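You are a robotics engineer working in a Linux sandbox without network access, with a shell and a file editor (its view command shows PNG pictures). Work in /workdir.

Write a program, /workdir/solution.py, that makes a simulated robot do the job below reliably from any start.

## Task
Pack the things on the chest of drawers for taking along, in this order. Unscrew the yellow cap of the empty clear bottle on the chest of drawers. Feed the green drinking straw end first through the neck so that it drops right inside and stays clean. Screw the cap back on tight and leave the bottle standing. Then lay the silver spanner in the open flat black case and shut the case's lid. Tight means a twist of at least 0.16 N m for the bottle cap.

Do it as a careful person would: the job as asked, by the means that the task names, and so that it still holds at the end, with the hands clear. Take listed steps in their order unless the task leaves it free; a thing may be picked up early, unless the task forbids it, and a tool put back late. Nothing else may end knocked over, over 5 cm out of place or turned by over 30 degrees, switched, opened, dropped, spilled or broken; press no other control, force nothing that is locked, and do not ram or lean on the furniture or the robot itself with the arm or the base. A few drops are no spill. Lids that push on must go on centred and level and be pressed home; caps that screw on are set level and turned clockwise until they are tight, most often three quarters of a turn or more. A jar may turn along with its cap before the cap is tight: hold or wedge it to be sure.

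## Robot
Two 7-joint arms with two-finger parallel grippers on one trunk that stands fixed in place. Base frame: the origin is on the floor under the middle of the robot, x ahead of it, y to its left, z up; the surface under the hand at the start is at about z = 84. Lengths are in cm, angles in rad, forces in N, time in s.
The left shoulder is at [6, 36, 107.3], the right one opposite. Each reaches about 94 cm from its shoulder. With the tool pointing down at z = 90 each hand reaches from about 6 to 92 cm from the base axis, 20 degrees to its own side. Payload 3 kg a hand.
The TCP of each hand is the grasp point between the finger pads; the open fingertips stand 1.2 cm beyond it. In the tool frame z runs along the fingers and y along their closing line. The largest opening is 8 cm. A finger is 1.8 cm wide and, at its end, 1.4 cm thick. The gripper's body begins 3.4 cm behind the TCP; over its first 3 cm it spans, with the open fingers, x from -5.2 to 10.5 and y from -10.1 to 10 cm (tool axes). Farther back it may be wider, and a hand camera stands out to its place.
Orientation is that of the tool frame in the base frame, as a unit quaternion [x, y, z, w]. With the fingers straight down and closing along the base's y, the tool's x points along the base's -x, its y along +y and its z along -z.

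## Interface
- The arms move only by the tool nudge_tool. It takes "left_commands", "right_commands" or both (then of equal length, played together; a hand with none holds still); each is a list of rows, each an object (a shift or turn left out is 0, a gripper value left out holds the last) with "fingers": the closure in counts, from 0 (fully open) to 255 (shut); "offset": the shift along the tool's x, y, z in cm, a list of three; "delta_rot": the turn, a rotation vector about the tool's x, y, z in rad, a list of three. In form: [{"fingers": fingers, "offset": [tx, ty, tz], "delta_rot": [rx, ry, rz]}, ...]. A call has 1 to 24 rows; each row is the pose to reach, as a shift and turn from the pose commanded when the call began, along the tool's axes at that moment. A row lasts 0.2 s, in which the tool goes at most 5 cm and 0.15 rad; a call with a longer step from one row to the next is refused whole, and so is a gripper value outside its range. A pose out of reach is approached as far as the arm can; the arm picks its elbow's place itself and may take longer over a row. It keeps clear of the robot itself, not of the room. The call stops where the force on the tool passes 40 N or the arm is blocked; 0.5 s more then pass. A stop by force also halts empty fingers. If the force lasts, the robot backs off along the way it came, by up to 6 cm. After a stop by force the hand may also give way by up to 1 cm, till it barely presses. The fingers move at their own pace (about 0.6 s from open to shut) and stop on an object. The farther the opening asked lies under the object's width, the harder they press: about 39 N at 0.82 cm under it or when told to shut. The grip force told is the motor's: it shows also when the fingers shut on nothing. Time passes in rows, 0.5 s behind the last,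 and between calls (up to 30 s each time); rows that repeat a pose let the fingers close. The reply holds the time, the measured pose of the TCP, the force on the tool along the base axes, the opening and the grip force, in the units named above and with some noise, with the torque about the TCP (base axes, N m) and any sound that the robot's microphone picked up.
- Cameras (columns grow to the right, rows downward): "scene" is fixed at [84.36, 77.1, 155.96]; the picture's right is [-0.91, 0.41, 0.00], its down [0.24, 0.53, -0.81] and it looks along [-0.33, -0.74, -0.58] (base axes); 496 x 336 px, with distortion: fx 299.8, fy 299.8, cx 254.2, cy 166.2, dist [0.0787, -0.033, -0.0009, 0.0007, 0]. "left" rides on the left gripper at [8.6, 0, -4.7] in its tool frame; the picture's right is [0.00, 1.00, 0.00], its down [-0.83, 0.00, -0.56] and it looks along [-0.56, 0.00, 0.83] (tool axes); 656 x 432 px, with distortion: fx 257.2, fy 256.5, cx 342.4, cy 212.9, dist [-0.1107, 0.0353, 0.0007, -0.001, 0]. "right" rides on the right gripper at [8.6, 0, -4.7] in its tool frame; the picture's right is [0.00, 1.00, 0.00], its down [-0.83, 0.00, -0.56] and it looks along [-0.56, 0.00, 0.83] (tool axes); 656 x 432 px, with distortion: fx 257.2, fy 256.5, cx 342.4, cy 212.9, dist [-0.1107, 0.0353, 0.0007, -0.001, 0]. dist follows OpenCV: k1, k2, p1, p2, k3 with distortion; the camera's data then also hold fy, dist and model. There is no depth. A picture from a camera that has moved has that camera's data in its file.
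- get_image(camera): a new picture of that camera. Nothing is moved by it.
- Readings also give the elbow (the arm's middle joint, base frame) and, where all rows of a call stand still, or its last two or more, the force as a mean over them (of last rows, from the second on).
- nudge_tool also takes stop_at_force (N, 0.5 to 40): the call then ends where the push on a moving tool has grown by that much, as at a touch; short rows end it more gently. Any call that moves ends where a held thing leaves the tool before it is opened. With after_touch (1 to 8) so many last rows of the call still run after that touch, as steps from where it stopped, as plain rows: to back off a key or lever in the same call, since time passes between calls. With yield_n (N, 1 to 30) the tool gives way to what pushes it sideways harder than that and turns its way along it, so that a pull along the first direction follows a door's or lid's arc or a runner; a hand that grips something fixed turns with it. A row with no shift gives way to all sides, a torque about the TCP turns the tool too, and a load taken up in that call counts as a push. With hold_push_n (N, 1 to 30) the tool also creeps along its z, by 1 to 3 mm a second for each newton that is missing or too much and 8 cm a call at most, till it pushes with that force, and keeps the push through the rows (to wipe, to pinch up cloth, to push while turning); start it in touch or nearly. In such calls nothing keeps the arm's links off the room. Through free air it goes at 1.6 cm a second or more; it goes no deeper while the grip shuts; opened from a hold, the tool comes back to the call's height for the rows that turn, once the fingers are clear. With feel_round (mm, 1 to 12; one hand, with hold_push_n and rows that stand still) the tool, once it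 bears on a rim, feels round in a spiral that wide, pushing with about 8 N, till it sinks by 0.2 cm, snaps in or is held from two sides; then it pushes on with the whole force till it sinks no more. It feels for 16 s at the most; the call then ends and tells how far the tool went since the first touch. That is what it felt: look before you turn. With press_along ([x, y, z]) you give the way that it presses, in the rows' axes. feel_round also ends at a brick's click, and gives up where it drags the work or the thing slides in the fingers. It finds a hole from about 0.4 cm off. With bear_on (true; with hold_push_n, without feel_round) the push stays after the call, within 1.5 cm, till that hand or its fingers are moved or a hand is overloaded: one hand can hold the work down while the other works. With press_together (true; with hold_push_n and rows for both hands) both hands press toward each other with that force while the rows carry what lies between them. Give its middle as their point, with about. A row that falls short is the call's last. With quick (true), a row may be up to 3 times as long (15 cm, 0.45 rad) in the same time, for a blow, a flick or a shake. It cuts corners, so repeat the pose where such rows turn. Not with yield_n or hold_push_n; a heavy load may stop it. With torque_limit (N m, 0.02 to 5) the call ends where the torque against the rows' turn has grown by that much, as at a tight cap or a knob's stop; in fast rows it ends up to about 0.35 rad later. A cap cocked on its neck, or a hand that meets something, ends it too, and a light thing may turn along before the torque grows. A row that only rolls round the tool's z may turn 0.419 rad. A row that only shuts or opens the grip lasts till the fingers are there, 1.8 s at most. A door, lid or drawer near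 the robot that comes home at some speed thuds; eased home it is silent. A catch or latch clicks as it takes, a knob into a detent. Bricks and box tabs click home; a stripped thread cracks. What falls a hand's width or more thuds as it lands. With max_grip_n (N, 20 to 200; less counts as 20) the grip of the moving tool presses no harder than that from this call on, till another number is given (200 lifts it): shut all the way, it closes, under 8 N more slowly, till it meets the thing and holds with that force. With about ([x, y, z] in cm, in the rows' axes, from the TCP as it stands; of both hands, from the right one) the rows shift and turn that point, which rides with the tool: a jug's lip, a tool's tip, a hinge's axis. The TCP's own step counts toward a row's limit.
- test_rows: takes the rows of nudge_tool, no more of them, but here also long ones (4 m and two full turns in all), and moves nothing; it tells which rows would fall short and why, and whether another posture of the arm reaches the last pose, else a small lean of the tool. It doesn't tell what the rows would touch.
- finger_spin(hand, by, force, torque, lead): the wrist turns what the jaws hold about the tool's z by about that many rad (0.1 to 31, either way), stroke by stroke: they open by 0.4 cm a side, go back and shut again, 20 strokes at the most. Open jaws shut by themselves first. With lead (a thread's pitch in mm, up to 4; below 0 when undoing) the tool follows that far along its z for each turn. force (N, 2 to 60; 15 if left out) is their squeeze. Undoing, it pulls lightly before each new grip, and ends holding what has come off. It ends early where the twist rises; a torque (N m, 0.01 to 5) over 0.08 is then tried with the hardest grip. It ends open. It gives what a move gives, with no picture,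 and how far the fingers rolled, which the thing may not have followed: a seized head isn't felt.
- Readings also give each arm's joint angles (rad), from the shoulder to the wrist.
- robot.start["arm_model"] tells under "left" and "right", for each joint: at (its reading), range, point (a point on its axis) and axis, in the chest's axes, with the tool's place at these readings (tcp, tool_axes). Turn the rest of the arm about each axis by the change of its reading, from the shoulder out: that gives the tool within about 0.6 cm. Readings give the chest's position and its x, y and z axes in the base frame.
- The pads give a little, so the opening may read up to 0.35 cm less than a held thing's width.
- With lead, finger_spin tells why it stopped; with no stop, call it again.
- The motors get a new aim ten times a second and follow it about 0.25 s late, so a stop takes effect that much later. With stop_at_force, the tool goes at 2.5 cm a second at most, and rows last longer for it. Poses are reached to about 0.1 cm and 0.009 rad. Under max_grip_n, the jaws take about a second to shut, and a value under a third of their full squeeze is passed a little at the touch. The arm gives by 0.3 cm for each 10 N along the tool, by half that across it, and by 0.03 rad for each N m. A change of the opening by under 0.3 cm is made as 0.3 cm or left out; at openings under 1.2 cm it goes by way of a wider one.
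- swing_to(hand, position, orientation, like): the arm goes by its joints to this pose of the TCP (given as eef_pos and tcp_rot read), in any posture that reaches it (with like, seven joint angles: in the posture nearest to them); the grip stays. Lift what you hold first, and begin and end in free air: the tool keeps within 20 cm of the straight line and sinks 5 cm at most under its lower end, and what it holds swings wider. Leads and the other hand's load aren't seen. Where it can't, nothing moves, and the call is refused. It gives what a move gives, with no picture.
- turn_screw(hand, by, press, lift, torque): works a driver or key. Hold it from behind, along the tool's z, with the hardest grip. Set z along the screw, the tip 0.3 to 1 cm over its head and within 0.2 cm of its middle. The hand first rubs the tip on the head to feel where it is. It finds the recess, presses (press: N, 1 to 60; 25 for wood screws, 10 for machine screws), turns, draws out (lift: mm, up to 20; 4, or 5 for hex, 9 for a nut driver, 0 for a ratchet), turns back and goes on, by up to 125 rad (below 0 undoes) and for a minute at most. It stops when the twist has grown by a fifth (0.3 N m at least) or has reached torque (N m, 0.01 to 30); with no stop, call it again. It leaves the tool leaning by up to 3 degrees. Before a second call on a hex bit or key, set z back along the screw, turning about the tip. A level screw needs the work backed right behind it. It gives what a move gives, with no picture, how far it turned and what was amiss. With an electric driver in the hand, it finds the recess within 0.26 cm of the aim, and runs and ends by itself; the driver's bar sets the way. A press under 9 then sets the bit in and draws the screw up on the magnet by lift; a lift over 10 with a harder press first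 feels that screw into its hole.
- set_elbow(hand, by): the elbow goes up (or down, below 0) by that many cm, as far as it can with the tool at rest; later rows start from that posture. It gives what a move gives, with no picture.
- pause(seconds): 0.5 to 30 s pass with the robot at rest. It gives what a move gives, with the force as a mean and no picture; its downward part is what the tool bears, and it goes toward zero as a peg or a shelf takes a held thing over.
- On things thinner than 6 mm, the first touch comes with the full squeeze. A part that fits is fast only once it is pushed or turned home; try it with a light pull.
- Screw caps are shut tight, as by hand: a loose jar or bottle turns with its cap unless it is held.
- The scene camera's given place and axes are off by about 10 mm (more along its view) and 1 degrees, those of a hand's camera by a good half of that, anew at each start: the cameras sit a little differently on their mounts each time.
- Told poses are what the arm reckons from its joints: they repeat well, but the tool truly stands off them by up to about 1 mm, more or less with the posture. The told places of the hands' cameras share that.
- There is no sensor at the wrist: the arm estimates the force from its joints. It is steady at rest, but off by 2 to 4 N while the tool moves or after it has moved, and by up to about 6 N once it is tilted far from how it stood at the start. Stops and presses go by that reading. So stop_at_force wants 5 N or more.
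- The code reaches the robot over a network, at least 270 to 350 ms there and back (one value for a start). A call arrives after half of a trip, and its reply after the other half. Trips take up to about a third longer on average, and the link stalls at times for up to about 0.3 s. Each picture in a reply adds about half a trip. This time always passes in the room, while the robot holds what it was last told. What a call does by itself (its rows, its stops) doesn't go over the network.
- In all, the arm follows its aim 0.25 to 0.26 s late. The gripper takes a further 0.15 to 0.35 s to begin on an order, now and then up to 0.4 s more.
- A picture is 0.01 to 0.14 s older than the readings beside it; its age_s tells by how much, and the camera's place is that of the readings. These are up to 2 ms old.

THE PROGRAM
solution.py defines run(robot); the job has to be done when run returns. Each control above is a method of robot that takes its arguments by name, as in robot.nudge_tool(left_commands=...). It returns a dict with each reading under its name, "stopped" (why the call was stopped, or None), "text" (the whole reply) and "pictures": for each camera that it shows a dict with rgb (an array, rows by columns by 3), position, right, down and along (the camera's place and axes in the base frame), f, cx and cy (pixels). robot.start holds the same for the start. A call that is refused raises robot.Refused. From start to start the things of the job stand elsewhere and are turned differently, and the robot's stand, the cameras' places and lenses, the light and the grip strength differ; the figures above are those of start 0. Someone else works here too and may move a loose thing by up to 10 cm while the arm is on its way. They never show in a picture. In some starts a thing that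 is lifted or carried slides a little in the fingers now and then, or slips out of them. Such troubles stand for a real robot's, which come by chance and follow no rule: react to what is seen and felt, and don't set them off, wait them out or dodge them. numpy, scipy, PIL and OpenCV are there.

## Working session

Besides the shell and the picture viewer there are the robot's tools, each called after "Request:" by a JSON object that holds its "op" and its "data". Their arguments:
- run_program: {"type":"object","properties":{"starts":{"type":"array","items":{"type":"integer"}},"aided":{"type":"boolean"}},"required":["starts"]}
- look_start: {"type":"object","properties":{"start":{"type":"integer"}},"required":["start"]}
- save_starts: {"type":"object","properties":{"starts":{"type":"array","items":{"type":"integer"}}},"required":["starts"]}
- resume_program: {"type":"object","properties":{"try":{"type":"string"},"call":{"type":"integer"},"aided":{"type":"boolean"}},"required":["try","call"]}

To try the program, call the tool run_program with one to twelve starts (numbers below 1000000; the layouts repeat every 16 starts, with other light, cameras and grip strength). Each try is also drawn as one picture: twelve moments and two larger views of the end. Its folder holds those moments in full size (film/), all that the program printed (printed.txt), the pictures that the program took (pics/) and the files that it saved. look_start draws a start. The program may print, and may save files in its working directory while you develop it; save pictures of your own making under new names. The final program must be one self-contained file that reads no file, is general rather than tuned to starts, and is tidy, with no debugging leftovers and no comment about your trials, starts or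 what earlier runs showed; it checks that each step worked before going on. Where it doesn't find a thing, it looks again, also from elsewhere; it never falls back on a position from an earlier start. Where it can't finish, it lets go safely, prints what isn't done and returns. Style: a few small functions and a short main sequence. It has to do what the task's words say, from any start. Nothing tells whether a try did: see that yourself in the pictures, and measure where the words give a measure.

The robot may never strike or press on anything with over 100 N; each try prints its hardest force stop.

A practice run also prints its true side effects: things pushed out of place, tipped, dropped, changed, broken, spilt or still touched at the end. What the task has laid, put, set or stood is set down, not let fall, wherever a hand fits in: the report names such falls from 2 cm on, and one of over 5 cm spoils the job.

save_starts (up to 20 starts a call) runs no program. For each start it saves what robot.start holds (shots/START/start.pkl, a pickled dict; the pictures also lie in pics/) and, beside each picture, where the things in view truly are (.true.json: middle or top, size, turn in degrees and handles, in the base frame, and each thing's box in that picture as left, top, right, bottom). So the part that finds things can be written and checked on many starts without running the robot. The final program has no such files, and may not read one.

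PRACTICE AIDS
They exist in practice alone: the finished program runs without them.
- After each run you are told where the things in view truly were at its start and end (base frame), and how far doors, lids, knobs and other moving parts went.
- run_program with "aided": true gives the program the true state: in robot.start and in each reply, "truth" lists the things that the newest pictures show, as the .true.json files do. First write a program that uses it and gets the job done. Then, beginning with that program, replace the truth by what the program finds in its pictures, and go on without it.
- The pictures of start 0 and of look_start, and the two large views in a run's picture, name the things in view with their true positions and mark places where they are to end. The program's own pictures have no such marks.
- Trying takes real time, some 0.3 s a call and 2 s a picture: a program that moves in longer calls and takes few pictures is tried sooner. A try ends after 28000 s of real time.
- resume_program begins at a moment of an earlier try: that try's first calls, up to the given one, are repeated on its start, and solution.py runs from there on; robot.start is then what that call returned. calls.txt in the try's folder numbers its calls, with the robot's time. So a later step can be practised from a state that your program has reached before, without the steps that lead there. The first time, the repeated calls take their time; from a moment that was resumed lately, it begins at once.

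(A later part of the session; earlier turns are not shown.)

```bash
cd /workdir && cat src/f_job.py
```

```text
# ---------------------------------------------------------------- moving things about

def free_room(cell, spots, *skip):
    """How far spots on the top are from its edge and from the things on it."""
    column = spots[..., None, :] * [1, 1, 0] + np.outer(TOP + np.array([1, 11, 21]), UP)
    things = cell.things('chest', *skip) + lid_solids(cell.places['case'], 0.)
    return np.minimum(gap(column, 0, things), 20 - cell.overhang(spots, 20))


def put_down(cell, arm):
    """Lay what a hand holds on a free part of the top."""
    name, spots = arm.holds, cell.anywhere(4, HEADINGS[::3])
    along = np.insert(placed(grid(np.linspace(-.5, .5, 7) * RODS[name][0], [0]), spots), 2, 0, axis=-1)
    room = np.minimum(free_room(cell, along).min(1), 8)
    spots, costs = spots[room > 3], (.1 * norm(at(arm.pos, 0) - spots * [1, 1, 0]) - room)[room > 3]
    paths = np.array([raised(stand(spot) @ arm.grasp, 12, 1.5) for spot in spots])
    choice = arm.plan(paths, costs, cell.solids(arm), 3.3)
    check(choice, f'there is no room to put the {name} down')
    arm.travel(choice.postures[0])
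    arm.opening, arm.retreat = arm.width + 2, [paths[choice.index, 0]]
    arm.move(paths[choice.index, 1])
    arm.touch(1.7)
    cell.places[name] = spots[choice.index]
    arm.let_go()


def free_track(cell, spot):
    """The shifts that take the bottle round the tall things, and if it can be the flat ones, to a spot; or None."""
    start = at(cell.places['bottle'], 0)
    bends = np.vstack([(start + spot) / 2, cell.anywhere(3)])
    points = np.concatenate([np.linspace(start, bends, 12), np.linspace(bends, spot, 12)])
    room = free_room(cell, points, 'bottle', 'straw', 'spanner')
    costs = norm(bends - start) + norm(spot - bends) + 2 * np.maximum(6 - free_room(cell, points, 'bottle'), 0).sum(0)
    costs[room.min(0) < min(4.5, room[0, 0] - .3, room[-1, 0] - .3)] = np.inf
    return [0 * start, bends[costs.argmin()] - start, spot - start] if np.isfinite(costs.min()) else None


def carry_bottle(cell, spot):
    """Stand the bottle at a spot; False if no hand has a way there."""
    track = free_track(cell, spot)
    arm = track and free_arm(cell, carry_ways(track))
    if not arm:
        return False
    grasp, *path, _ = approach(cell, arm, carry_ways(track))
    start, back = cell.places['bottle'], (arm.retreat[-1] - grasp)[:3, 3]
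    arm.move(grasp)
    check(2.2 < arm.grip(255, 25) < 3.6, 'the hand has missed the bottle')
    arm.holds = 'bottle'
    cell.homes.setdefault('bottle', start)
    try:
        arm.move(*path, step=1.5)
    finally:
        cell.places['bottle'] = at(start + arm.pos - grasp[:3, 3], 0)
        arm.retreat = [shifted(arm.pose, back)]
        if arm.gripping:
            arm.touch(2.1)
    arm.let_go()
    cell.look_again(arm, 'bottle')
    return True


def move_bottle(cell, doable):
    """Stand the bottle at a free spot that makes some work doable."""
    spots = cell.anywhere(2)
    room = free_room(cell, spots, 'bottle')
    stretch = np.maximum(norm(spots - at(cell.right.shoulder, 0)) - 68, 0)
    costs = stretch - 1.5 * np.minimum(room, 10) + .15 * norm(spots - cell.places['bottle']) + RNG.uniform(0, 2, len(spots))
    for spot in [spots[i] for i in np.argsort(costs) if room[i] > 5.5][:40]:
        if cell.supposing('bottle', spot, doable) and carry_bottle(cell, spot):
            return


def bottle_workable(cell):
    """Whether both hands can do the rest of their work on the bottle."""
    needs = [(cell.right, cap_ways()), (cell.left, hold_ways())]
    if not cell.fed:
        needs += [(cell.left, feed_ways()), (cell.left, straw_ways())][:1 if cell.left.holds == 'straw' else 2]
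    return gap(at(cell.places['bottle'], CAP + 8)[None], 13.5, cell.things('bottle')) > 0 and all(
        (choice := choose(cell, arm, options, alone=True)) and choice.room > 1 for arm, options in needs)


def make_workable(cell):
    """Stand the bottle elsewhere if the hands cannot work on it where it is."""
    if cell.work_spot is not None and norm(cell.places['bottle'] - cell.work_spot) < 1.5:
        return
    if not any(bottle_workable(cell) for _ in range(2)):
        if cell.left.holds == 'straw':
            put_down(cell, cell.left)
        elif cell.left.holds:
            cell.left.let_go()
        move_bottle(cell, bottle_workable)
    cell.work_spot = cell.places['bottle']


def put_bottle_back(cell):
    home = cell.homes.get('bottle')
    if home is not None and norm(cell.places['bottle'] - home) > 3.5:
        spots = home + np.insert(np.vstack([(0, 0), ring(1.5, 8), ring(3, 8)]), 2, 0, axis=1)
        spots = spots[np.argsort(.2 * norm(spots - home) - np.minimum(free_room(cell, spots, 'bottle'), 4.5))]
        check(any(carry_bottle(cell, spot) for spot in spots[:5]), 'the bottle cannot be put back')


def moved_back(case, distance):
    return case + distance * yawed(case[2])[:, 1]


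def slide_case(cell, distance):
    """Draw the open case forward from inside (distance below 0), or push the case back from outside."""
    options = slide_ways(-2.5, distance - 5.2) if distance < 0 else slide_ways(-10.5, distance - 7.3)
    arm = free_arm(cell, options)
    *path, up = approach(cell, arm, options)
    arm.move(*path, step=1)
    cell.places['case'] = moved_back(cell.places['case'], distance)
    arm.retreat = [up, shifted(up, 7 * UP)]
    arm.withdraw()
    cell.look_again(arm, 'case')


def case_can_slide(cell, distance):
    case, leading = cell.places['case'], [(-CASE[1], 1)] if distance < 0 else [(7, 1), (10.5, 8), (13, 14)]
    swept = [(x * CASE[0], y + share * distance, TOP + z, 1) for y, z in leading
             for x, share in grid(np.linspace(-1, 1, 15), np.linspace(.2, 1, 7))]
    return not cell.overhang(moved_back(case, distance), 5) and gap(swept @ stand(case)[:3].T, .5, cell.things('case')) > 0


def case_shift(cell, doable):
    """How far the case has to slide back (forward, below 0) to make some work doable; None if that is of no help."""
    for distance in (0, -4, -6, -7.5, -9, 3, 6):
        if (not distance or case_can_slide(cell, distance)) and cell.supposing('case', moved_back(cell.places['case'], distance), doable):
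            return distance
    return None


def make_room(cell, doable):
    """Slide the case and stand the bottle aside, as far as some work on the case needs it."""
    def possible(cell):
        return case_shift(cell, doable) is not None

    cell.homes.setdefault('case', cell.places['case'])
    if not possible(cell) and cell.supposing('bottle', np.array([-100., 0, 0]), possible):
        move_bottle(cell, possible)
    if distance := case_shift(cell, doable):
        slide_case(cell, distance)


def put_case_back(cell):
    """Slide the case to where it stood: forward while it is open, back when it is shut."""
    case = cell.places['case']
    distance = (cell.homes.get('case', case) - case) @ yawed(case[2])[:, 1]
    if (distance > 3 if cell.lid == LID_DOWN else distance < -3.6):
        slide_case(cell, distance - .7 * np.sign(distance))


# ---------------------------------------------------------------- the cap

def hold_bottle(cell):
    """Hold the bottle from the side with the left hand; gives the hand's heading."""
    left = cell.left
    if left.holds == 'bottle':
        return bearing(left.pose[:3, 2])
    make_workable(cell)
    if not cell.right.holds or not choose(cell, left, hold_ways()):
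        cell.right.park()
    left.move(*approach(cell, left, hold_ways()))
    check(4.8 < left.grip(255, 30) < 6.6, 'the left hand has missed the bottle')
    left.holds, across = 'bottle', left.pose[:3, 1]
    cell.places['bottle'] = at(cell.places['bottle'] + across * (at(left.pos - cell.places['bottle'], 0) @ across), 0)
    return bearing(left.pose[:3, 2])


def spin(cell, by, force, **options):
    """Turn the cap until the wrist stops by itself; gives the reason and the angle."""
    rolled = 0
    for more in (0, 15, 30):
        reply = cell.call('finger_spin', hand='right', by=by, force=force + more, lead=3 * int(np.sign(by)), **options)
        rolled += abs(reply['fingers rolled'])
        if reply['stopped']:
            break
    return str(reply['stopped']), rolled


def take_cap(arm):
    arm.take('cap', np.array([[0, 0, .6, 1.7]]), pick_pose(0, 0., 0.))
    arm.move(shifted(arm.pose, -4.5 * arm.pose[:3, 2]))


def twist_off(cell):
    cell.lost.add('cap')
    stopped, _ = spin(cell, -12, 30)
    check('come off' in stopped and 2.6 < cell.right.width < 3.4, f'the cap has not come off ({stopped})')
    cell.capped = False
    cell.lost.remove('cap')
    take_cap(cell.right)


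def look_at_bottle(cell, arm):
    return [arm.look(at(cell.places['bottle'], CAP - 8), side, .6) for side in (-.8, 0, .8)]


def find_cap(cell, arm):
    """A cap that has left the hand is either on the neck or on the top."""
    views, top = look_at_bottle(cell, arm), at(cell.places['bottle'], CAP + .3)[None]
    cell.capped = np.median([view.sample(view.cue('yellow'), top) for view in views]) > .5
    cell.places.pop('cap', None)
    if cell.capped:
        cell.lost.remove('cap')
    else:
        cell.cap_fell = True
        cell.search(arm, 'cap', views)


def pick_cap(cell):
    """A cap that has lain on its side is set down again aslant, so that it tips over."""
    right = cell.right
    cell.left.park()
    right.move(*approach(cell, right, loose_cap_ways()), step=1)
    check(1 < right.grip(255, 25) < 3.6, 'the hand has missed the cap')
    del cell.places['cap']
    take_cap(right)
    view = right.picture()
    if view.sample(view.cue('yellow'), right.pos + [1.4 * UP]) > .5 or abs(right.width - 3) > .3:
        right.grasp = pick_pose(0, 0., .75)
        cell.lost.add('cap')
        put_down(cell, right)
        raise Trouble('the cap lay on its side')


def turn_cap_over(cell):
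    """Pass the cap from the right hand to the left one, which lays it down the other way up."""
    left, right = cell.arms
    facing = np.array([raised(pose(1.1 * UP, leaning(side * np.pi / 2, 0.)), 7, 0) for side in (1, -1)])
    spots = cell.anywhere(3, np.radians(range(60, 151, 15)))
    clear_hands(cell)
    left.park()
    for spot in RNG.permutation(spots[cell.overhang(spots) == 0])[:200]:
        tool = pose(at(spot, TOP + RNG.uniform(15, 35)), leaning(spot[2], np.pi / 2))
        giving = right.plan(tool[None, None], np.zeros(1), cell.solids(right), 8.)
        taking = giving and left.plan(tool @ facing, np.zeros(2), cell.solids(left, 'right'), 8.)
        if taking and min(giving.room, taking.room) > 2:
            break
    check(taking, 'the hands cannot meet')
    right.travel(giving.postures[0])
    left.travel(taking.postures[0])
    left.retreat = [left.pose]
    left.move(*right.pose @ facing[taking.index], step=1, fingers=0)
    check(2.6 < left.grip(255, 25) < 3.4, 'the left hand has missed the cap')
    right.let_go()
    take_cap(left)
    right.park()
    put_down(cell, left)


def unscrew_cap(cell):
    if cell.capped:
        above, = approach(cell, cell.right, cap_ways(hold_bottle(cell)))
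        cell.right.move(shifted(above, (CAP_GRIP - above[2, 3]) * UP))
        twist_off(cell)


def seat_cap(cell, above):
    """Set the cap down on the neck; tells whether it has sunk over the rim."""
    right, on_rim = cell.right, CAP_GRIP + .8
    right.move(above)
    check(right.touch(2.5), 'the cap has not met the neck')
    felt = right.pos[2] > on_rim and cell.call('nudge_tool', right_commands=[{}] * 2, hold_push_n=6, feel_round=5)['stopped']
    return right.pos[2] <= on_rim or 'sank' in str(felt)


def screw_cap_on(cell):
    left, right = cell.arms
    if cell.tight:
        return
    if cell.capped:
        unscrew_cap(cell)
    elif not right.holds:
        pick_cap(cell)
    seen, = approach(cell, right, cap_ways(hold_bottle(cell)))
    to_held = at(left.pose @ [0, 0, .3, 1] - seen[:, 3], 0)
    if not any(seat_cap(cell, shifted(seen, share * to_held)) for share in (.4, 1, 0)):
        if cell.cap_fell:
            turn_cap_over(cell)
        raise Trouble('the cap does not go over the neck')
    stopped, rolled = spin(cell, 12, 25, torque=.3)
    right.holds, right.load, cell.capped = None, NOTHING, True
    cell.tight = 'torque' in stopped and rolled > 3 and right.pos[2] < CAP_GRIP + .4
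    if not cell.tight:
        twist_off(cell)
        raise Trouble(f'the cap has not run home ({stopped})')
    right.let_go()
    left.let_go()
    cell.look_again(right, 'bottle', [right.picture(), left.picture()])


# ---------------------------------------------------------------- the straw

def take_rod(cell, arm, name, length, radius):
    """Note that the hand holds a long thing, with balls along it from its near end to its far end, and lift it."""
    grasp = np.linalg.inv(cell.frame_of(name)) @ arm.pose
    ends = sorted([np.linalg.solve(grasp, [x, 0, TOP + .35, 1])[:3] for x in (length / 2, -length / 2)], key=norm)
    above, entry = arm.retreat
    arm.take(name, np.insert(np.linspace(*ends, 12), 3, radius, axis=1), grasp)
    arm.move(above, (above + entry) / 2, step=1.5)


def pick_straw(cell):
    """The straw bears no more than a slight pinch, and the jaws stop that exactly only if they have just been shut."""
    left = cell.left
    left.grip(255)
    left.move(*approach(cell, left, straw_ways()), step=.6)
    left.grip(closure_for(.6))
    take_rod(cell, left, 'straw', STRAW_LENGTH, .5)
    check(left.has_load(), 'the fingers have missed the straw')


def sight_straw(arm, own, side):
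    """Correct how the straw sits in a hand, by that hand's own view and one from the side; gives its tip and direction."""
    tool, (near, far) = arm.pose, arm.load[[0, -1], :3]
    shaft, end = np.arange(-16, 0, .7), np.arange(-6, 5, .1)

    def line(trials):
        tips = far + trials * [0, 1, 1]
        return tips, unit(tips - near - trials[:, :1] * UP)

    def ridge(view, trials, distances):
        tips, directions = (part[:, None] @ tool[:3, :3].T for part in line(trials))
        points = tool[:3, 3] + tips + distances[:, None] * directions
        across = unit(np.cross(directions, points - view.eye))
        a, b, *flanks = (view.sample(view.cue('greenness'), points + aside * across) for aside in (.2, -.2, .7, -.7))
        return np.tanh(8 * np.maximum((a + b) / 2 - np.maximum(*flanks), 0))

    def score(trials):
        return .3 * ridge(own, trials, shaft[:15]).mean(1) + ridge(side, trials, shaft).mean(1) - trials ** 2 @ [.03, .03, .001]

    best = climb(score, grid((-.4, 0, .4), (-.4, 0, .4), np.arange(-9, 9, .2)), .15, rounds=8)[0][None]
    check(min(ridge(view, best, shaft).mean() for view in (own, side)) > .15, 'the straw is not to be seen in the hand')
    (tip,), (direction,) = line(best)
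    tip = tip + end[np.cumsum(ridge(side, best, end) - .25).argmax()] * direction
    arm.load[:, :3] = np.linspace(tip - STRAW_LENGTH * direction, tip, len(arm.load))
    return tip, direction


def watch_neck(cell):
    """Set the right camera beside the neck, across the left hand's way; gives the headings that it can guide."""
    left, neck = cell.left, at(cell.places['bottle'], NECK + 3)
    plans = [choose(cell, left, options, alone=True) for options in (feed_ways(), straw_ways())]
    check(plans[0], 'the left hand cannot bring the straw over the bottle')
    avoid = [part for plan in plans if plan for q in plan.postures for part in left.solids(q)]
    sides = HEADINGS[plans[0].index] - bearing(cell.right.shoulder - neck) + np.array([1, -1]) * np.pi / 2
    view = cell.right.look(neck, sides, .5, 0, 30, [*avoid, solid(neck + 10 * UP, (0, 0, 18), 8)])
    return HEADINGS[np.abs(np.cos(HEADINGS - bearing(neck - view.eye))) < .6]


def straw_is_in(cell, views):
    """Whether a green line runs from the bottle's floor to its neck, and none shows over the neck."""
    axis, bore = at(cell.places['bottle'], 0), grid(*[np.linspace(-1, 1, 9)] * 2, [NECK - 1])
    feet = np.insert(ring(2.4, 48), 2, TOP + .5, axis=1)[:, None]
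    lines = axis + np.linspace(feet, bore, 14)[2:12]
    return (max(np.ptp(view.sample(view.cue('greenish'), lines).mean(0)) for view in views) > .7
            and min(view.sample(view.cue('green'), axis + bore + 3.5 * UP).max() for view in views) < .5)


def find_straw(cell, arm, views=()):
    """A straw that has left the hand is either in the bottle or on the top."""
    if not (views and straw_is_in(cell, views)):
        views = look_at_bottle(cell, arm)
        cell.search(arm, 'bottle', views)
    cell.fed = straw_is_in(cell, views)
    if cell.fed:
        del cell.places['straw']
        cell.lost.remove('straw')
    else:
        cell.search(arm, 'straw', views)


def feed_straw(cell):
    left, right = cell.arms
    if cell.fed:
        return
    make_workable(cell)
    headings = watch_neck(cell)
    if left.holds == 'bottle':
        left.let_go()
        cell.look_again(left, 'bottle', [left.picture(), right.picture()])
    if not left.holds:
        pick_straw(cell)
    tip, direction = left.load[-1, :3], unit(left.load[-1, :3] - left.load[0, :3])
    choice = choose(cell, left, feed_ways(tip, direction, headings))
    check(choice, 'the left hand cannot bring the straw over the bottle')
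    left.travel(choice.postures[0])
    for height in (NECK + 1.2, NECK - 2.5):
        views = [left.picture(), right.picture()]
        tip, direction = sight_straw(left, *views)
        cell.look_again(right, 'bottle', views[1:])
        left.move(stand(cell.places['bottle']) @ feed_pose(tip, direction, headings[choice.index], height), step=1)
        left.retreat = [shifted(left.pose, (NECK + 4.5 - height) * UP)]
    left.lift(STRAW_DROP + 2 * abs(direction[2]) - left.pos[2], step=1)
    left.opening, left.retreat = 3.3, [shifted(left.pose, 3 * UP), shifted(left.pose, 5 * UP - 8 * left.pose[:3, 2])]
    cell.lost.add('straw')
    left.let_go()
    find_straw(cell, left, [left.picture(), right.picture()])
    check(cell.fed, 'the straw is not in the bottle')


# ---------------------------------------------------------------- the spanner and the case

def spanner_plan(cell):
    """The ways, with the least lean of the hand, on which the spanner can be taken into the case; or None."""
    plans = (spanner_ways(cell, lean) for lean in (0, -.3, .3, -.6, .6, -.9, .9))
    return next((options for options in plans if any(choose(cell, arm, options, alone=True) for arm in cell.arms)), None)


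def pick_spanner(cell):
    cell.left.park()
    cell.look_again(cell.right, 'case', [cell.right.look(at(cell.places['case'], RIM))])
    make_room(cell, spanner_plan)
    options = spanner_plan(cell)
    check_way(cell, options, 'spanner')
    arm = free_arm(cell, options)
    arm.move(approach(cell, arm, options)[1], step=.6)
    check(.2 < arm.grip(255) < 1.6, 'the hand has missed the spanner')
    take_rod(cell, arm, 'spanner', SPANNER_LENGTH - 1.5, 1.1)
    return arm


def spanner_is_in(cell):
    return .1 < cell.spanner_lift() < 1


def lay_spanner(cell):
    arm = next((arm for arm in cell.arms if arm.holds == 'spanner'), None)
    if arm or not spanner_is_in(cell):
        arm = arm or pick_spanner(cell)
        middle, axis = arm.load[:, :3].mean(0), unit(arm.load[-1, :3] - arm.load[0, :3])
        inside, *arm.retreat = approach(cell, arm, lay_ways(-np.arctan(axis[2] / axis[0]), middle[0]))
        arm.move(inside)
        check(arm.touch(2.6) and arm.gripping, 'the spanner has not met the floor of the case')
        cell.places['spanner'] = at(arm.pos + arm.pose[:3, :3] @ middle, bearing(arm.pose[:3, :3] @ axis))
        arm.lift(.45)
        arm.let_go()
        cell.look_again(arm, 'spanner')
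        check(spanner_is_in(cell), 'the spanner is not in the case')
    del cell.places['spanner']


def look_at_lid(cell, arm):
    """Find out how far the lid is open, and where the case is now."""
    views = [arm.look(at(cell.places['case'], RIM), side, .8) for side in (-.8, 0, .8)]
    step = KINDS['case'].step
    places = cell.places['case'] + step * RNG.normal(size=(300, 3)) * 2
    fits = {lid: refine(partial(case_score, views, lid), places, step) for lid in (LID_DOWN, .7, 1.4, LID_OPEN)}
    cell.lid = max(fits, key=lambda lid: fits[lid][1])
    cell.places['case'] = fits[cell.lid][0]
    cell.lost.discard('lid')


def lid_reachable(cell):
    options = lid_ways(cell.lid)
    return any((choice := choose(cell, arm, options, alone=True)) and choice.room > .6 for arm in cell.arms)


def lower_lid(cell):
    if cell.lid == LID_DOWN:
        return
    make_room(cell, lid_reachable)
    options = lid_ways(cell.lid)
    arm = free_arm(cell, options)
    path = approach(cell, arm, options)
    arm.move(*path[:3], step=1)
    cell.sounds = ''
    cell.lost.add('lid')
    try:
        arm.move(*path[3:], step=1)
    finally:
        arm.retreat = [shifted(arm.pose, 7 * unit(UP - arm.pose[:3, 2]))]
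    cell.lid = LID_DOWN
    arm.withdraw()
    look_at_lid(cell, arm)
    check(cell.lid == LID_DOWN, 'the lid is still open')


def latch_lid(cell):
    arm = free_arm(cell, press_ways())
    approach(cell, arm, press_ways())
    arm.lift(-2.5)
    for force in (8, 16, 25, 33):
        check(arm.touch(2.5, force), 'the lid is not under the fingers')
        if 'click' in cell.sounds:
            break
        arm.lift(.7)
    check('click' in cell.sounds, 'the lid has not clicked shut')
    arm.withdraw()


# ---------------------------------------------------------------- the job

def clear_hands(cell):
    """Draw the hands back after a trouble, and note what has slipped out of them."""
    for arm in (cell.right, cell.left):
        held = arm.holds and arm.has_load()
        if arm.holds and not held:
            cell.lost.add(arm.holds)
            cell.places[arm.holds] = at(arm.pos, bearing(arm.pose[:3, 0]))
        if arm.holds in RODS and held:
            arm.withdraw()
        elif arm.holds or arm.retreat:
            arm.let_go()
            cell.seeker = arm


def recover(cell):
    """Find what has got lost, with the two hands' cameras taking turns."""
    clear_hands(cell)
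    cell.work_spot = None
    if not cell.lost:
        return
    arm = cell.other(cell.seeker) if cell.seeker.holds in ('straw', 'spanner') else cell.seeker
    cell.seeker = cell.other(arm)
    if not cell.seeker.holds:
        cell.seeker.park()
    finders = {'straw': find_straw, 'cap': find_cap, 'lid': look_at_lid}
    for name in sorted(cell.lost):
        if name in finders:
            finders[name](cell, arm)
        else:
            cell.search(arm, name)


def give_up(cell):
    for arm in cell.arms:
        if arm.holds:
            put_down(cell, arm)


def attempt(cell, step, between=recover):
    """Do a step, beginning it anew after each trouble; tells whether it was done."""
    for again in range(8):
        try:
            if again:
                between(cell)
            step(cell)
            return True
        except Exception as trouble:
            print(f'{step.__name__}: {trouble}')
    return False


def run(robot):
    cell = Cell(robot)
    steps = [survey, unscrew_cap, feed_straw, screw_cap_on, put_bottle_back,
             lay_spanner, put_case_back, lower_lid, latch_lid, put_case_back, put_bottle_back]
    while steps and attempt(cell, steps[0]):
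        del steps[0]
    if steps:
        attempt(cell, clear_hands, clear_hands)
        attempt(cell, give_up, clear_hands)
    print('Not done: ' + ', '.join(step.__name__ for step in steps) if steps else 'Done.')
```

```bash
cd /workdir && cat src/b_arm.py src/d_cell.py
```

```text
# ---------------------------------------------------------------- arms

NOTHING = np.zeros((0, 4))
Choice = namedtuple('Choice', 'index postures room')


class Arm:
    def __init__(self, cell, side):
        self.cell, self.side = cell, side
        self.chain = Chain(cell.read['arm_model'][side], np.array(cell.read['chest position']))
        self.shoulder = self.chain.points[1]
        self.mount = np.zeros(6)
        self.holds, self.load, self.grasp = None, NOTHING, None
        self.opening, self.retreat = 8., []

    def reading(self, name):
        return np.array(self.cell.read[f'{self.side}_{name}'])

    pos = property(lambda self: self.reading('eef_pos'))
    pose = property(lambda self: pose(self.pos, Rot.from_quat(self.reading('tcp_rot')).as_matrix()))
    q = property(lambda self: self.reading('joint angles'))
    width = property(lambda self: float(self.reading('width')))
    gripping = property(lambda self: self.width > .15 and self.reading('grip_force') > 5)

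    def balls(self, q):
        """Balls that cover the arm, its hand and its load in this posture."""
        hand = carried(np.vstack([HAND, finger_balls(self.width), self.load]), self.chain.forward(q)[0])
        return [np.concatenate(parts) for parts in zip(hand, self.chain.link_balls(q))]

    def solids(self, q):
        return [solid(centre, radius=radius) for centre, radius in zip(*self.balls(q))]

    def reaches(self, poses):
        local = np.einsum('...i,...ij->...j', self.shoulder - poses[..., :3, 3], poses[..., :3, :3])
        return np.hypot(local[..., 2] + 21, norm(local[..., :2]) - 8.8) < 71.3

    def hand_room(self, poses, solids, fingers):
        """The room round the hand; the fingers and their load need less of it."""
        body = gap(*carried(HAND, poses), [*solids, solid(self.shoulder - 15 * UP, (0, 0, 15), 10)])
        tips = gap(*carried(fingers, poses), solids)
        return np.minimum(body, np.where(tips < 0, tips, tips + 2))

    def plan(self, paths, costs, solids, width, enough=3.):
        """Choose one of many tool paths, and postures for it; None if none can be followed."""
        index = np.flatnonzero(self.reaches(paths).all(1))
        room = np.zeros(len(paths))
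        room[index] = np.minimum(self.hand_room(paths[index], solids, finger_balls(width)).min(1), enough)
        index = np.array([i for i in np.argsort(costs - room) if room[i] > .2][:90], int)
        if not len(index):
            return None
        seeds = self.chain.rest + RNG.normal(size=(max(5, 60 // len(index)), len(index), 7)) * [.7, .5, .7, .5, 1.5, .8, 1.5]
        seeds[0] = self.q
        index = np.tile(index, len(seeds))
        q, reached = self.chain.inverse(paths[index, 0], seeds.reshape(-1, 7), 45, .15)
        postures = [q]
        for k in range(1, paths.shape[1]):
            q, good = self.chain.inverse(paths[index, k], q, 8, .05)
            postures.append(q)
            reached &= good
        postures = np.stack(postures, 1)
        room = np.minimum(room[index], gap(*self.chain.link_balls(postures), solids).min(1))
        slack = np.minimum(postures - self.chain.low, self.chain.high - postures).min((1, 2))
        effort = (1.5 if self.holds else .25) * np.abs(postures[:, 0] - self.q).sum(1)
        effort += .3 * np.abs(postures[:, 0] - self.chain.rest)[:, :5].sum(1)
        score = np.where(reached & (room > .2), room + 6 * np.minimum(slack, .4) - effort - costs[index], -np.inf)
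        best = score.argmax()
        return Choice(index[best], postures[best], room[best]) if np.isfinite(score[best]) else None

    def route(self, goal, solids):
        """Postures from here to the goal, and those among them at which the way bends."""
        start, fingers = self.q, np.vstack([finger_balls(self.width), self.load])

        def postures(ways):
            knots = np.clip(ways.reshape(-1, 2, 7), self.chain.low + .1, self.chain.high - .1).swapaxes(0, 1)
            knots = [start + 0 * knots[0], *knots, goal + 0 * knots[0]]
            return np.concatenate([knots[0][:, None]] + [np.linspace(a, b, 9, axis=1)[:, 1:] for a, b in zip(knots, knots[1:])], 1)

        def room(q):
            return np.minimum(self.hand_room(self.chain.forward(q)[0], solids, fingers), gap(*self.chain.link_balls(q), solids))

        def lack(q):
            free = room(q)
            need = np.minimum(free[:, :1] + 5 * norm(q - start), free[:, -1:] + 5 * norm(q - goal)).clip(max=3.5)
            hazard = self.cell.hazard(self.holds, self.chain.forward(q)[0][..., :3, 3])
            return np.maximum(need - free, 0).max(1) + .2 * (hazard.max(1) - hazard[:, [0, -1]].max(1))

        def score(ways):
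            q = postures(ways)
            height = self.chain.forward(q)[0][..., 2, 3].max(1) if self.holds else 0
            return -lack(q) - .6 * norm(np.diff(q, axis=1)).sum(1) - .08 * height

        straight = np.linspace(start, goal, 4)[1:3].reshape(1, 14)
        if lack(postures(straight))[0] < .5:
            return postures(straight)[0], [24]
        for effort in (4, 6, 8) if self.holds in ('straw', 'spanner') else (1, 4, 8):
            bends = RNG.normal(size=(80 * effort, 7)) * np.linspace(0, .6 + effort / 8, 80 * effort)[:, None]
            way = postures(climb(score, straight + np.tile(bends, 2), .2, keep=2 + effort // 2, rounds=4 + effort, tries=8 + 8 * effort)[0])
            free = room(way)[0]
            if free.min() > min(free[0], free[-1], 1.5) - .5:
                return way[0], [8, 16, 24]
        raise Trouble(f'there is no free way for the {self.side} arm')

    def travel(self, goal):
        """Go through free air to a posture, by the joints where the arm agrees, else in short straight lines."""
        if np.abs(goal - self.q).max() < .02:
            return
        postures, bends = self.route(goal, self.cell.solids(self))
        here, self.retreat = 0, []
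        while here < bends[-1]:
            bend = min(k for k in bends if k > here)
            first = here
            for here in sorted({min(here + n, bend) for n in (24, 12, 6, 3)}, reverse=True):
                if self.swing(postures[first:here + 1]):
                    break
            else:
                self.move(self.chain.forward(postures[here])[0])

    def swing(self, postures):
        """Go through postures in one swing; False if the arm would take another way, or none."""
        q, tools = postures[-1], self.chain.forward(postures)[0]
        tool, points = tools[-1], tools[:, :3, 3]
        bulge = points - np.linspace(points[0], points[-1], len(points))
        if norm(bulge).max() > 15 or points[:, 2].min() < points[[0, -1], 2].min() - 3.5:
            return False
        try:
            reply = self.cell.call('swing_to', hand=self.side, position=tool[:3, 3].tolist(),
                                   orientation=Rot.from_matrix(tool[:3, :3]).as_quat().tolist(), like=q.tolist())
        except self.cell.robot.Refused:
            return False
        check(not reply['stopped'], reply['stopped'])
        return True

    def move(self, *path, step=2.5, within=1., fingers=None, **options):
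        """Go in straight lines through these poses; tells whether a touch that was asked for ended the move."""
        poses = []
        for a, b in zip([self.pose, *path], path):
            shift, turn = (b - a)[:3, 3], Rot.from_matrix(b[:3, :3] @ a[:3, :3].T).as_rotvec()
            shares = np.linspace(0, 1, int(max(norm(shift) / step, norm(turn) / .12)) + 2)[1:]
            poses += [pose(a[:3, 3] + share * shift, turned(turn, share) @ a[:3, :3]) for share in shares]
        grip = {} if fingers is None else {'fingers': fingers}
        for first in range(0, len(poses), 24):
            rows = [{'offset': row[:3, 3].tolist(), 'delta_rot': Rot.from_matrix(row[:3, :3]).as_rotvec().tolist(), **grip}
                    for row in np.linalg.inv(self.pose) @ poses[first:first + 24]]
            reply = self.cell.call('nudge_tool', **{f'{self.side}_commands': rows}, **options)
            if reply['stopped']:
                check('stop_at_force' in options and 'force' in reply['stopped'], reply['stopped'])
                return True
        check(norm(self.pos - path[-1][:3, 3]) < within, f'the {self.side} hand has not got to its aim')
        check(self.holds in (None, 'straw') or self.gripping, f'the {self.holds} has slipped out of the hand')
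        return False

    def lift(self, by, **options):
        return self.move(shifted(self.pose, by * UP), **options)

    def touch(self, depth, force=5):
        """Go down slowly; tells whether something was met on the way."""
        return self.lift(-depth, step=.2, stop_at_force=force)

    def grip(self, closure, force=200):
        self.cell.call('nudge_tool', **{f'{self.side}_commands': [{'fingers': closure}]}, max_grip_n=force)
        return self.width

    def take(self, name, load, grasp):
        """Note a held thing: balls that cover it, and the tool's pose in its frame when it lies on the top."""
        self.holds, self.load, self.grasp, self.retreat = name, load, grasp, []

    def has_load(self):
        """Whether the thing is still in the hand; the pinch on a straw is too slight to be felt, so that is looked at."""
        if self.holds != 'straw':
            return self.gripping
        view, points = self.picture(), grid((-2, -1.5, 1.2, 1.6, 2), np.arange(-20, 21) * .05, [.85], [1]) @ self.pose[:3].T
        return .05 * view.sample(view.cue('greenish'), points.reshape(5, -1, 3)).sum(1).max() > .45

    def withdraw(self):
        """Go back out the way the hand came in."""
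        path, self.retreat = self.retreat, []
        if path:
            self.move(*path, within=5)

    def let_go(self):
        self.holds, self.load = None, NOTHING
        self.grip(closure_for(self.opening))
        self.withdraw()

    def picture(self):
        return self.cell.picture(self.side)

    def look(self, target, sides=0., rise=1.1, roll=0., distance=36., avoid=()):
        """Bring the camera near one of these sides of a point, height angle, roll and distance; take a picture."""
        wishes = grid(bearing(self.shoulder - target) + np.resize(sides, 300), [rise], [roll], [distance])
        misses = RNG.normal(size=(300, 4)) * np.linspace(0, 2.5, 300)[:, None]
        aside = .5 * (self.holds == 'spanner')
        paths = np.array([[camera_pose(target, *view, aside)] for view in wishes + misses * [.4, .17, .4, distance / 10]])
        costs = 2.5 * norm(misses) + .5 * self.cell.hazard(self.holds, paths[:, 0, :3, 3])
        choice = self.plan(paths, costs, [*self.cell.solids(self), *avoid], self.width, enough=4)
        check(choice, f'there is no place for the {self.side} camera')
        self.travel(choice.postures[0])
        return self.picture()

    def park(self):
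        """Get out of the other arm's way."""
        places = grid((20, 30), (40, 50, 60), (128, 138), (-.8, 0, .8))
        paths = np.array([[pose((x, y * np.sign(self.shoulder[1]), z), leaning(heading, 0.))] for x, y, z, heading in places])
        if norm(paths[:, 0, :3, 3] - self.pos).min() > 2:
            choice = self.plan(paths, .1 * (places[:, 0] - places[:, 1]), self.cell.solids(self), self.width, enough=10)
            check(choice, f'there is no place to park the {self.side} arm')
            self.travel(choice.postures[0])


def closure_for(width):
    return round(255 * (1 - width / 8))


def camera_pose(target, heading, rise, roll, distance, aside):
    """The tool pose in which the hand's camera looks at a point; aside moves that point out from behind a load."""
    camera = leaning(heading + np.pi, np.pi / 2 - rise)
    rot = turned(camera[:, 2], roll) @ camera @ frame(np.array([-.56, aside, .83]), np.array([1., 0, 0])).T
    return pose(target - distance * camera[:, 2] - rot @ [8.6, 0, -4.7], rot)


# ---------------------------------------------------------------- the work place

# How a thing is searched for: the least score that counts, the spacing and headings of the first tries, the later steps.
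Kind = namedtuple('Kind', 'sure spacing headings step')
KINDS = {'bottle': Kind(.32, .8, [0], (.3, .3, 0)), 'cap': Kind(.4, 1, [0, 90], (.3, .3, .4)),
         'case': Kind(.6, 3, range(0, 360, 15), (.8, .8, .08)),
         'straw': Kind(.45, 1.2, range(0, 180, 9), (.45, .45, .04)),
         'spanner': Kind(.52, 1.2, range(0, 180, 9), (.45, .45, .06))}
RODS = {'straw': (STRAW_LENGTH, .7), 'spanner': (SPANNER_LENGTH - 2, 1), 'cap': (0, 2)}
SURVEY = [(0, .75, 0, 38), (.8, .95, 0, 38), (0, 1.4, .8, 42), (0, 1.15, 0, 33), (0, 1.4, -.8, 42), (-.8, .95, 0, 38)]


class Cell:
    """The robot, its latest readings, and the places where the things were last seen."""

    def __init__(self, robot):
        self.robot, self.read = robot, dict(robot.start)
        self.arms = self.left, self.right = Arm(self, 'left'), Arm(self, 'right')
        self.mounts = {'left': self.left.mount, 'right': self.right.mount, 'scene': np.zeros(6)}
        self.woods = {camera: [WOOD] for camera in self.mounts}
        self.places, self.homes, self.lost, self.doubtful = {}, {}, set(), []
        self.capped, self.cap_fell, self.fed, self.tight, self.lid = True, False, False, False, LID_OPEN
        self.sounds, self.work_spot, self.seeker = '', None, self.right

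    def call(self, control, **arguments):
        reply = getattr(self.robot, control)(**arguments)
        self.read.update(reply)
        self.sounds += str(reply.get('heard', ''))
        return reply

    def view(self, camera, reply):
        balls = [np.concatenate(parts) for parts in zip(*(arm.balls(arm.q) for arm in self.arms))]
        view = View(reply['pictures'][camera], self.mounts[camera], balls, np.median(self.woods[camera], 0))
        if 'chest' in self.places:
            view.learn_wood(self.places['chest'])
            self.woods[camera].append(view.wood)
        return view

    def picture(self, camera):
        return self.view(camera, self.call('get_image', camera=camera))

    def frame_of(self, name):
        """Takes poses from a thing's own frame to the base frame, also where it lies in the case or on its rim."""
        length = {'spanner': SPANNER_LENGTH, 'cap': 1}.get(name)
        lift, slope = resting(self.places[name], self.places['case'], length) if length else (0, 0)
        return stand(self.places[name]) @ shifted(tilted((0, -1, 0), np.arctan(slope)), lift * UP)

    def spanner_lift(self):
        return resting(self.places['spanner'], self.places['case'])[0]

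    def shape(self, name, place, skip=()):
        if name == 'case':
            return tray_solids(place) * ('tray' not in skip) + lid_solids(place, self.lid) * ('lid' not in skip)
        if name == 'unseen':
            return [solid(at(place, TOP), (*CHEST, 23), 0, yawed(place[2]))]
        if name in RODS:
            return rod_solids(place, *RODS[name])
        return {'chest': chest_solids, 'fan': fan_solids, 'bottle': bottle_solids}[name](place)

    def things(self, *skip):
        skip += tuple(arm.holds for arm in self.arms if arm.holds != 'bottle')
        return sum((self.shape(name, place, skip) for name, place in self.places.items() if name not in skip), self.doubtful)

    def supposing(self, name, place, question):
        """The answer to a question about the cell if a thing stood at another place."""
        real, self.places[name] = self.places[name], place
        try:
            return question(self)
        finally:
            self.places[name] = real

    def solids(self, arm, *skip):
        other = self.other(arm)
        return self.things(*skip) + TRUNK + other.solids(other.q) * (other.side not in skip)

    def other(self, arm):
        return self.right if arm is self.left else self.left

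    def overhang(self, points, margin=4.):
        """How far points lie outside the chest's top, less a margin."""
        chest = self.places['chest']
        local = (points[..., :2] - chest[:2]) @ yawed(chest[2])[:2, :2]
        return norm(np.maximum(np.abs(local) - CHEST + margin, 0))

    def hazard(self, load, points):
        """How bad it is to carry a load at these points: beyond the top or, for the spanner, high over the case."""
        hazard = self.overhang(points) * bool(load)
        if load == 'spanner':
            hazard += ramp(norm(points[..., :2] - self.places['case'][:2]), 13, 8) * np.clip(points[..., 2] - RIM - 3, 0, 10)
        return hazard

    def anywhere(self, spacing, headings=(0,)):
        """Places all over the chest's top."""
        local = grid(np.arange(1 - CHEST[0], CHEST[0], spacing), np.arange(1 - CHEST[1], CHEST[1], spacing), headings)
        return np.c_[placed(local, self.places['chest']), local[:, 2]]

    def scorer(self, name, views, places):
        if name not in ('straw', 'spanner'):
            return {'case': partial(case_score, views, self.lid), 'bottle': partial(bottle_score, views, self.capped),
                    'cap': partial(cap_score, views, self.places.get('case'))}[name]
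        lid = lid_solids(self.places['case'], self.lid)
        level = partial(flat_score, fine=.15, views=views, places=places, screens=lid)
        if name == 'straw':
            return level(STRAW_MODEL)
        return partial(spanner_score, views, self.places['case'], lid, level(SPANNER_MODEL), level(ON_EDGE_MODEL))

    def likelihood(self, name, score, blurred, places):
        """The score, lessened far from where the thing last was, and at the fan's bright foot."""
        from_last, from_fan = (norm((places - self.places.get(thing, places))[:, :2]) for thing in (name, 'fan'))
        return score(blurred, places) * (1 - ramp(from_last, 15, 40) / 4 - ramp(from_fan, 16, 13) / 3)

    def search(self, arm, name, views=()):
        """Find a thing anywhere on the top, looking from one side after another until it is seen for sure."""
        views, kind = list(views), KINDS[name]
        places = self.anywhere(kind.spacing, np.radians(kind.headings))
        target = self.places.get(name, self.places['chest'])
        for wish, strictness in zip([*SURVEY[::-1], None], (1, 1, 1, 1, .95, .9, .85)):
            if len(views) > 2:
                place, score = refine(partial(self.likelihood, name, self.scorer(name, views, places)), places, kind.step)
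                if score > strictness * kind.sure:
                    if name in self.places and (name != 'case' or self.lid == LID_DOWN):
                        place[2] -= np.pi * round((place[2] - self.places[name][2]) / np.pi)
                    self.places[name], self.doubtful = place, []
                    self.lost.discard(name)
                    return
            if len(views) > 4:
                target = self.places['chest']
            check(wish, f'the {name} is not to be seen')
            views.append(arm.look(at(target, TOP + 13 * (name == 'bottle')), *wish))

    def confirm(self, name, views):
        """Correct a thing's place by the views; False if they do not show it there, or show it better nearby."""
        last, kind = self.places[name], KINDS[name]
        places = self.anywhere(kind.spacing, np.radians(kind.headings))
        places = np.vstack([last, places[norm(places[:, :2] - last[:2]) < 13]])
        score = self.scorer(name, views, places)
        pull = {'bottle': .3, 'case': .06}.get(name, .02) * np.array([1, 1, 50])
        place, _ = climb(lambda trial: score(False, trial) - (trial - last) ** 2 @ pull,
                         last + kind.step * RNG.normal(size=(200, 3)), np.divide(kind.step, 2), keep=2, rounds=9)
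        here, (rival, there) = score(False, place[None])[0], refine(score, places, kind.step)
        if here < .6 * kind.sure or (there > max(here + .05, kind.sure) and norm(rival[:2] - place[:2]) > 1.5):
            self.doubtful = self.shape(name, rival) * bool(there > kind.sure)
            return False
        self.places[name] = place
        return True

    def look_again(self, arm, name, views=None):
        """Make sure that a thing is still in its place, from other sides too if there is any doubt."""
        last, tool, retreat = self.places[name], arm.pose, arm.retreat
        if self.confirm(name, views or [arm.picture()]):
            return
        self.lost.add(name)
        arm.withdraw()
        posture = arm.q
        self.search(arm, name)
        change = self.places[name] - last
        check(norm(change[:2]) < 1.5 and np.cos(change[2]) > .99, f'the {name} has moved')
        arm.travel(posture)
        arm.retreat = retreat
        arm.move(tool)


def find_furniture(cell, views):
    places = grid(range(10, 101, 4), range(-70, 71, 4), np.radians(range(-96, 97, 6)))
    chest, score = refine(flat_score(CHEST_MODEL, .5, views, places), places, (1.5, 1.5, .035))
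    check(score > 2, 'the chest of drawers is not in view')
    for view in views:
        view.learn_wood(chest)
    cell.places.update(chest=chest, unseen=chest)
    places = cell.anywhere(2)
    cell.places['fan'] = at(refine(flat_score(FAN_MODEL, .5, views, places), places, (1.5, 1.5, 0))[0], chest[2])


def survey(cell):
    """Look over the chest with each hand, set its camera right, and find the things."""
    first = {camera: cell.picture(camera) for camera in cell.mounts}
    find_furniture(cell, list(first.values()))
    views = []
    for arm in (cell.right, cell.left):
        cell.other(arm).park()
        away = at(cell.places['chest'] - arm.shoulder, 0)
        target = at(arm.shoulder, TOP) + min(norm(away) - 8, 80) * unit(away)
        targets = target + np.outer([-14, 14] * 3, np.cross(UP, unit(away)))
        own = [first[arm.side]] + [arm.look(point, *wish) for point, wish in zip(targets, SURVEY)]
        arm.mount[:], doubt = calibrate(own)
        check(doubt < .5, f'the {arm.side} camera could not be set right')
        views += own
    find_furniture(cell, views)
    for name in ('bottle', 'case', 'straw', 'spanner'):
        cell.search(cell.left, name, views)
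    del cell.places['unseen']
```

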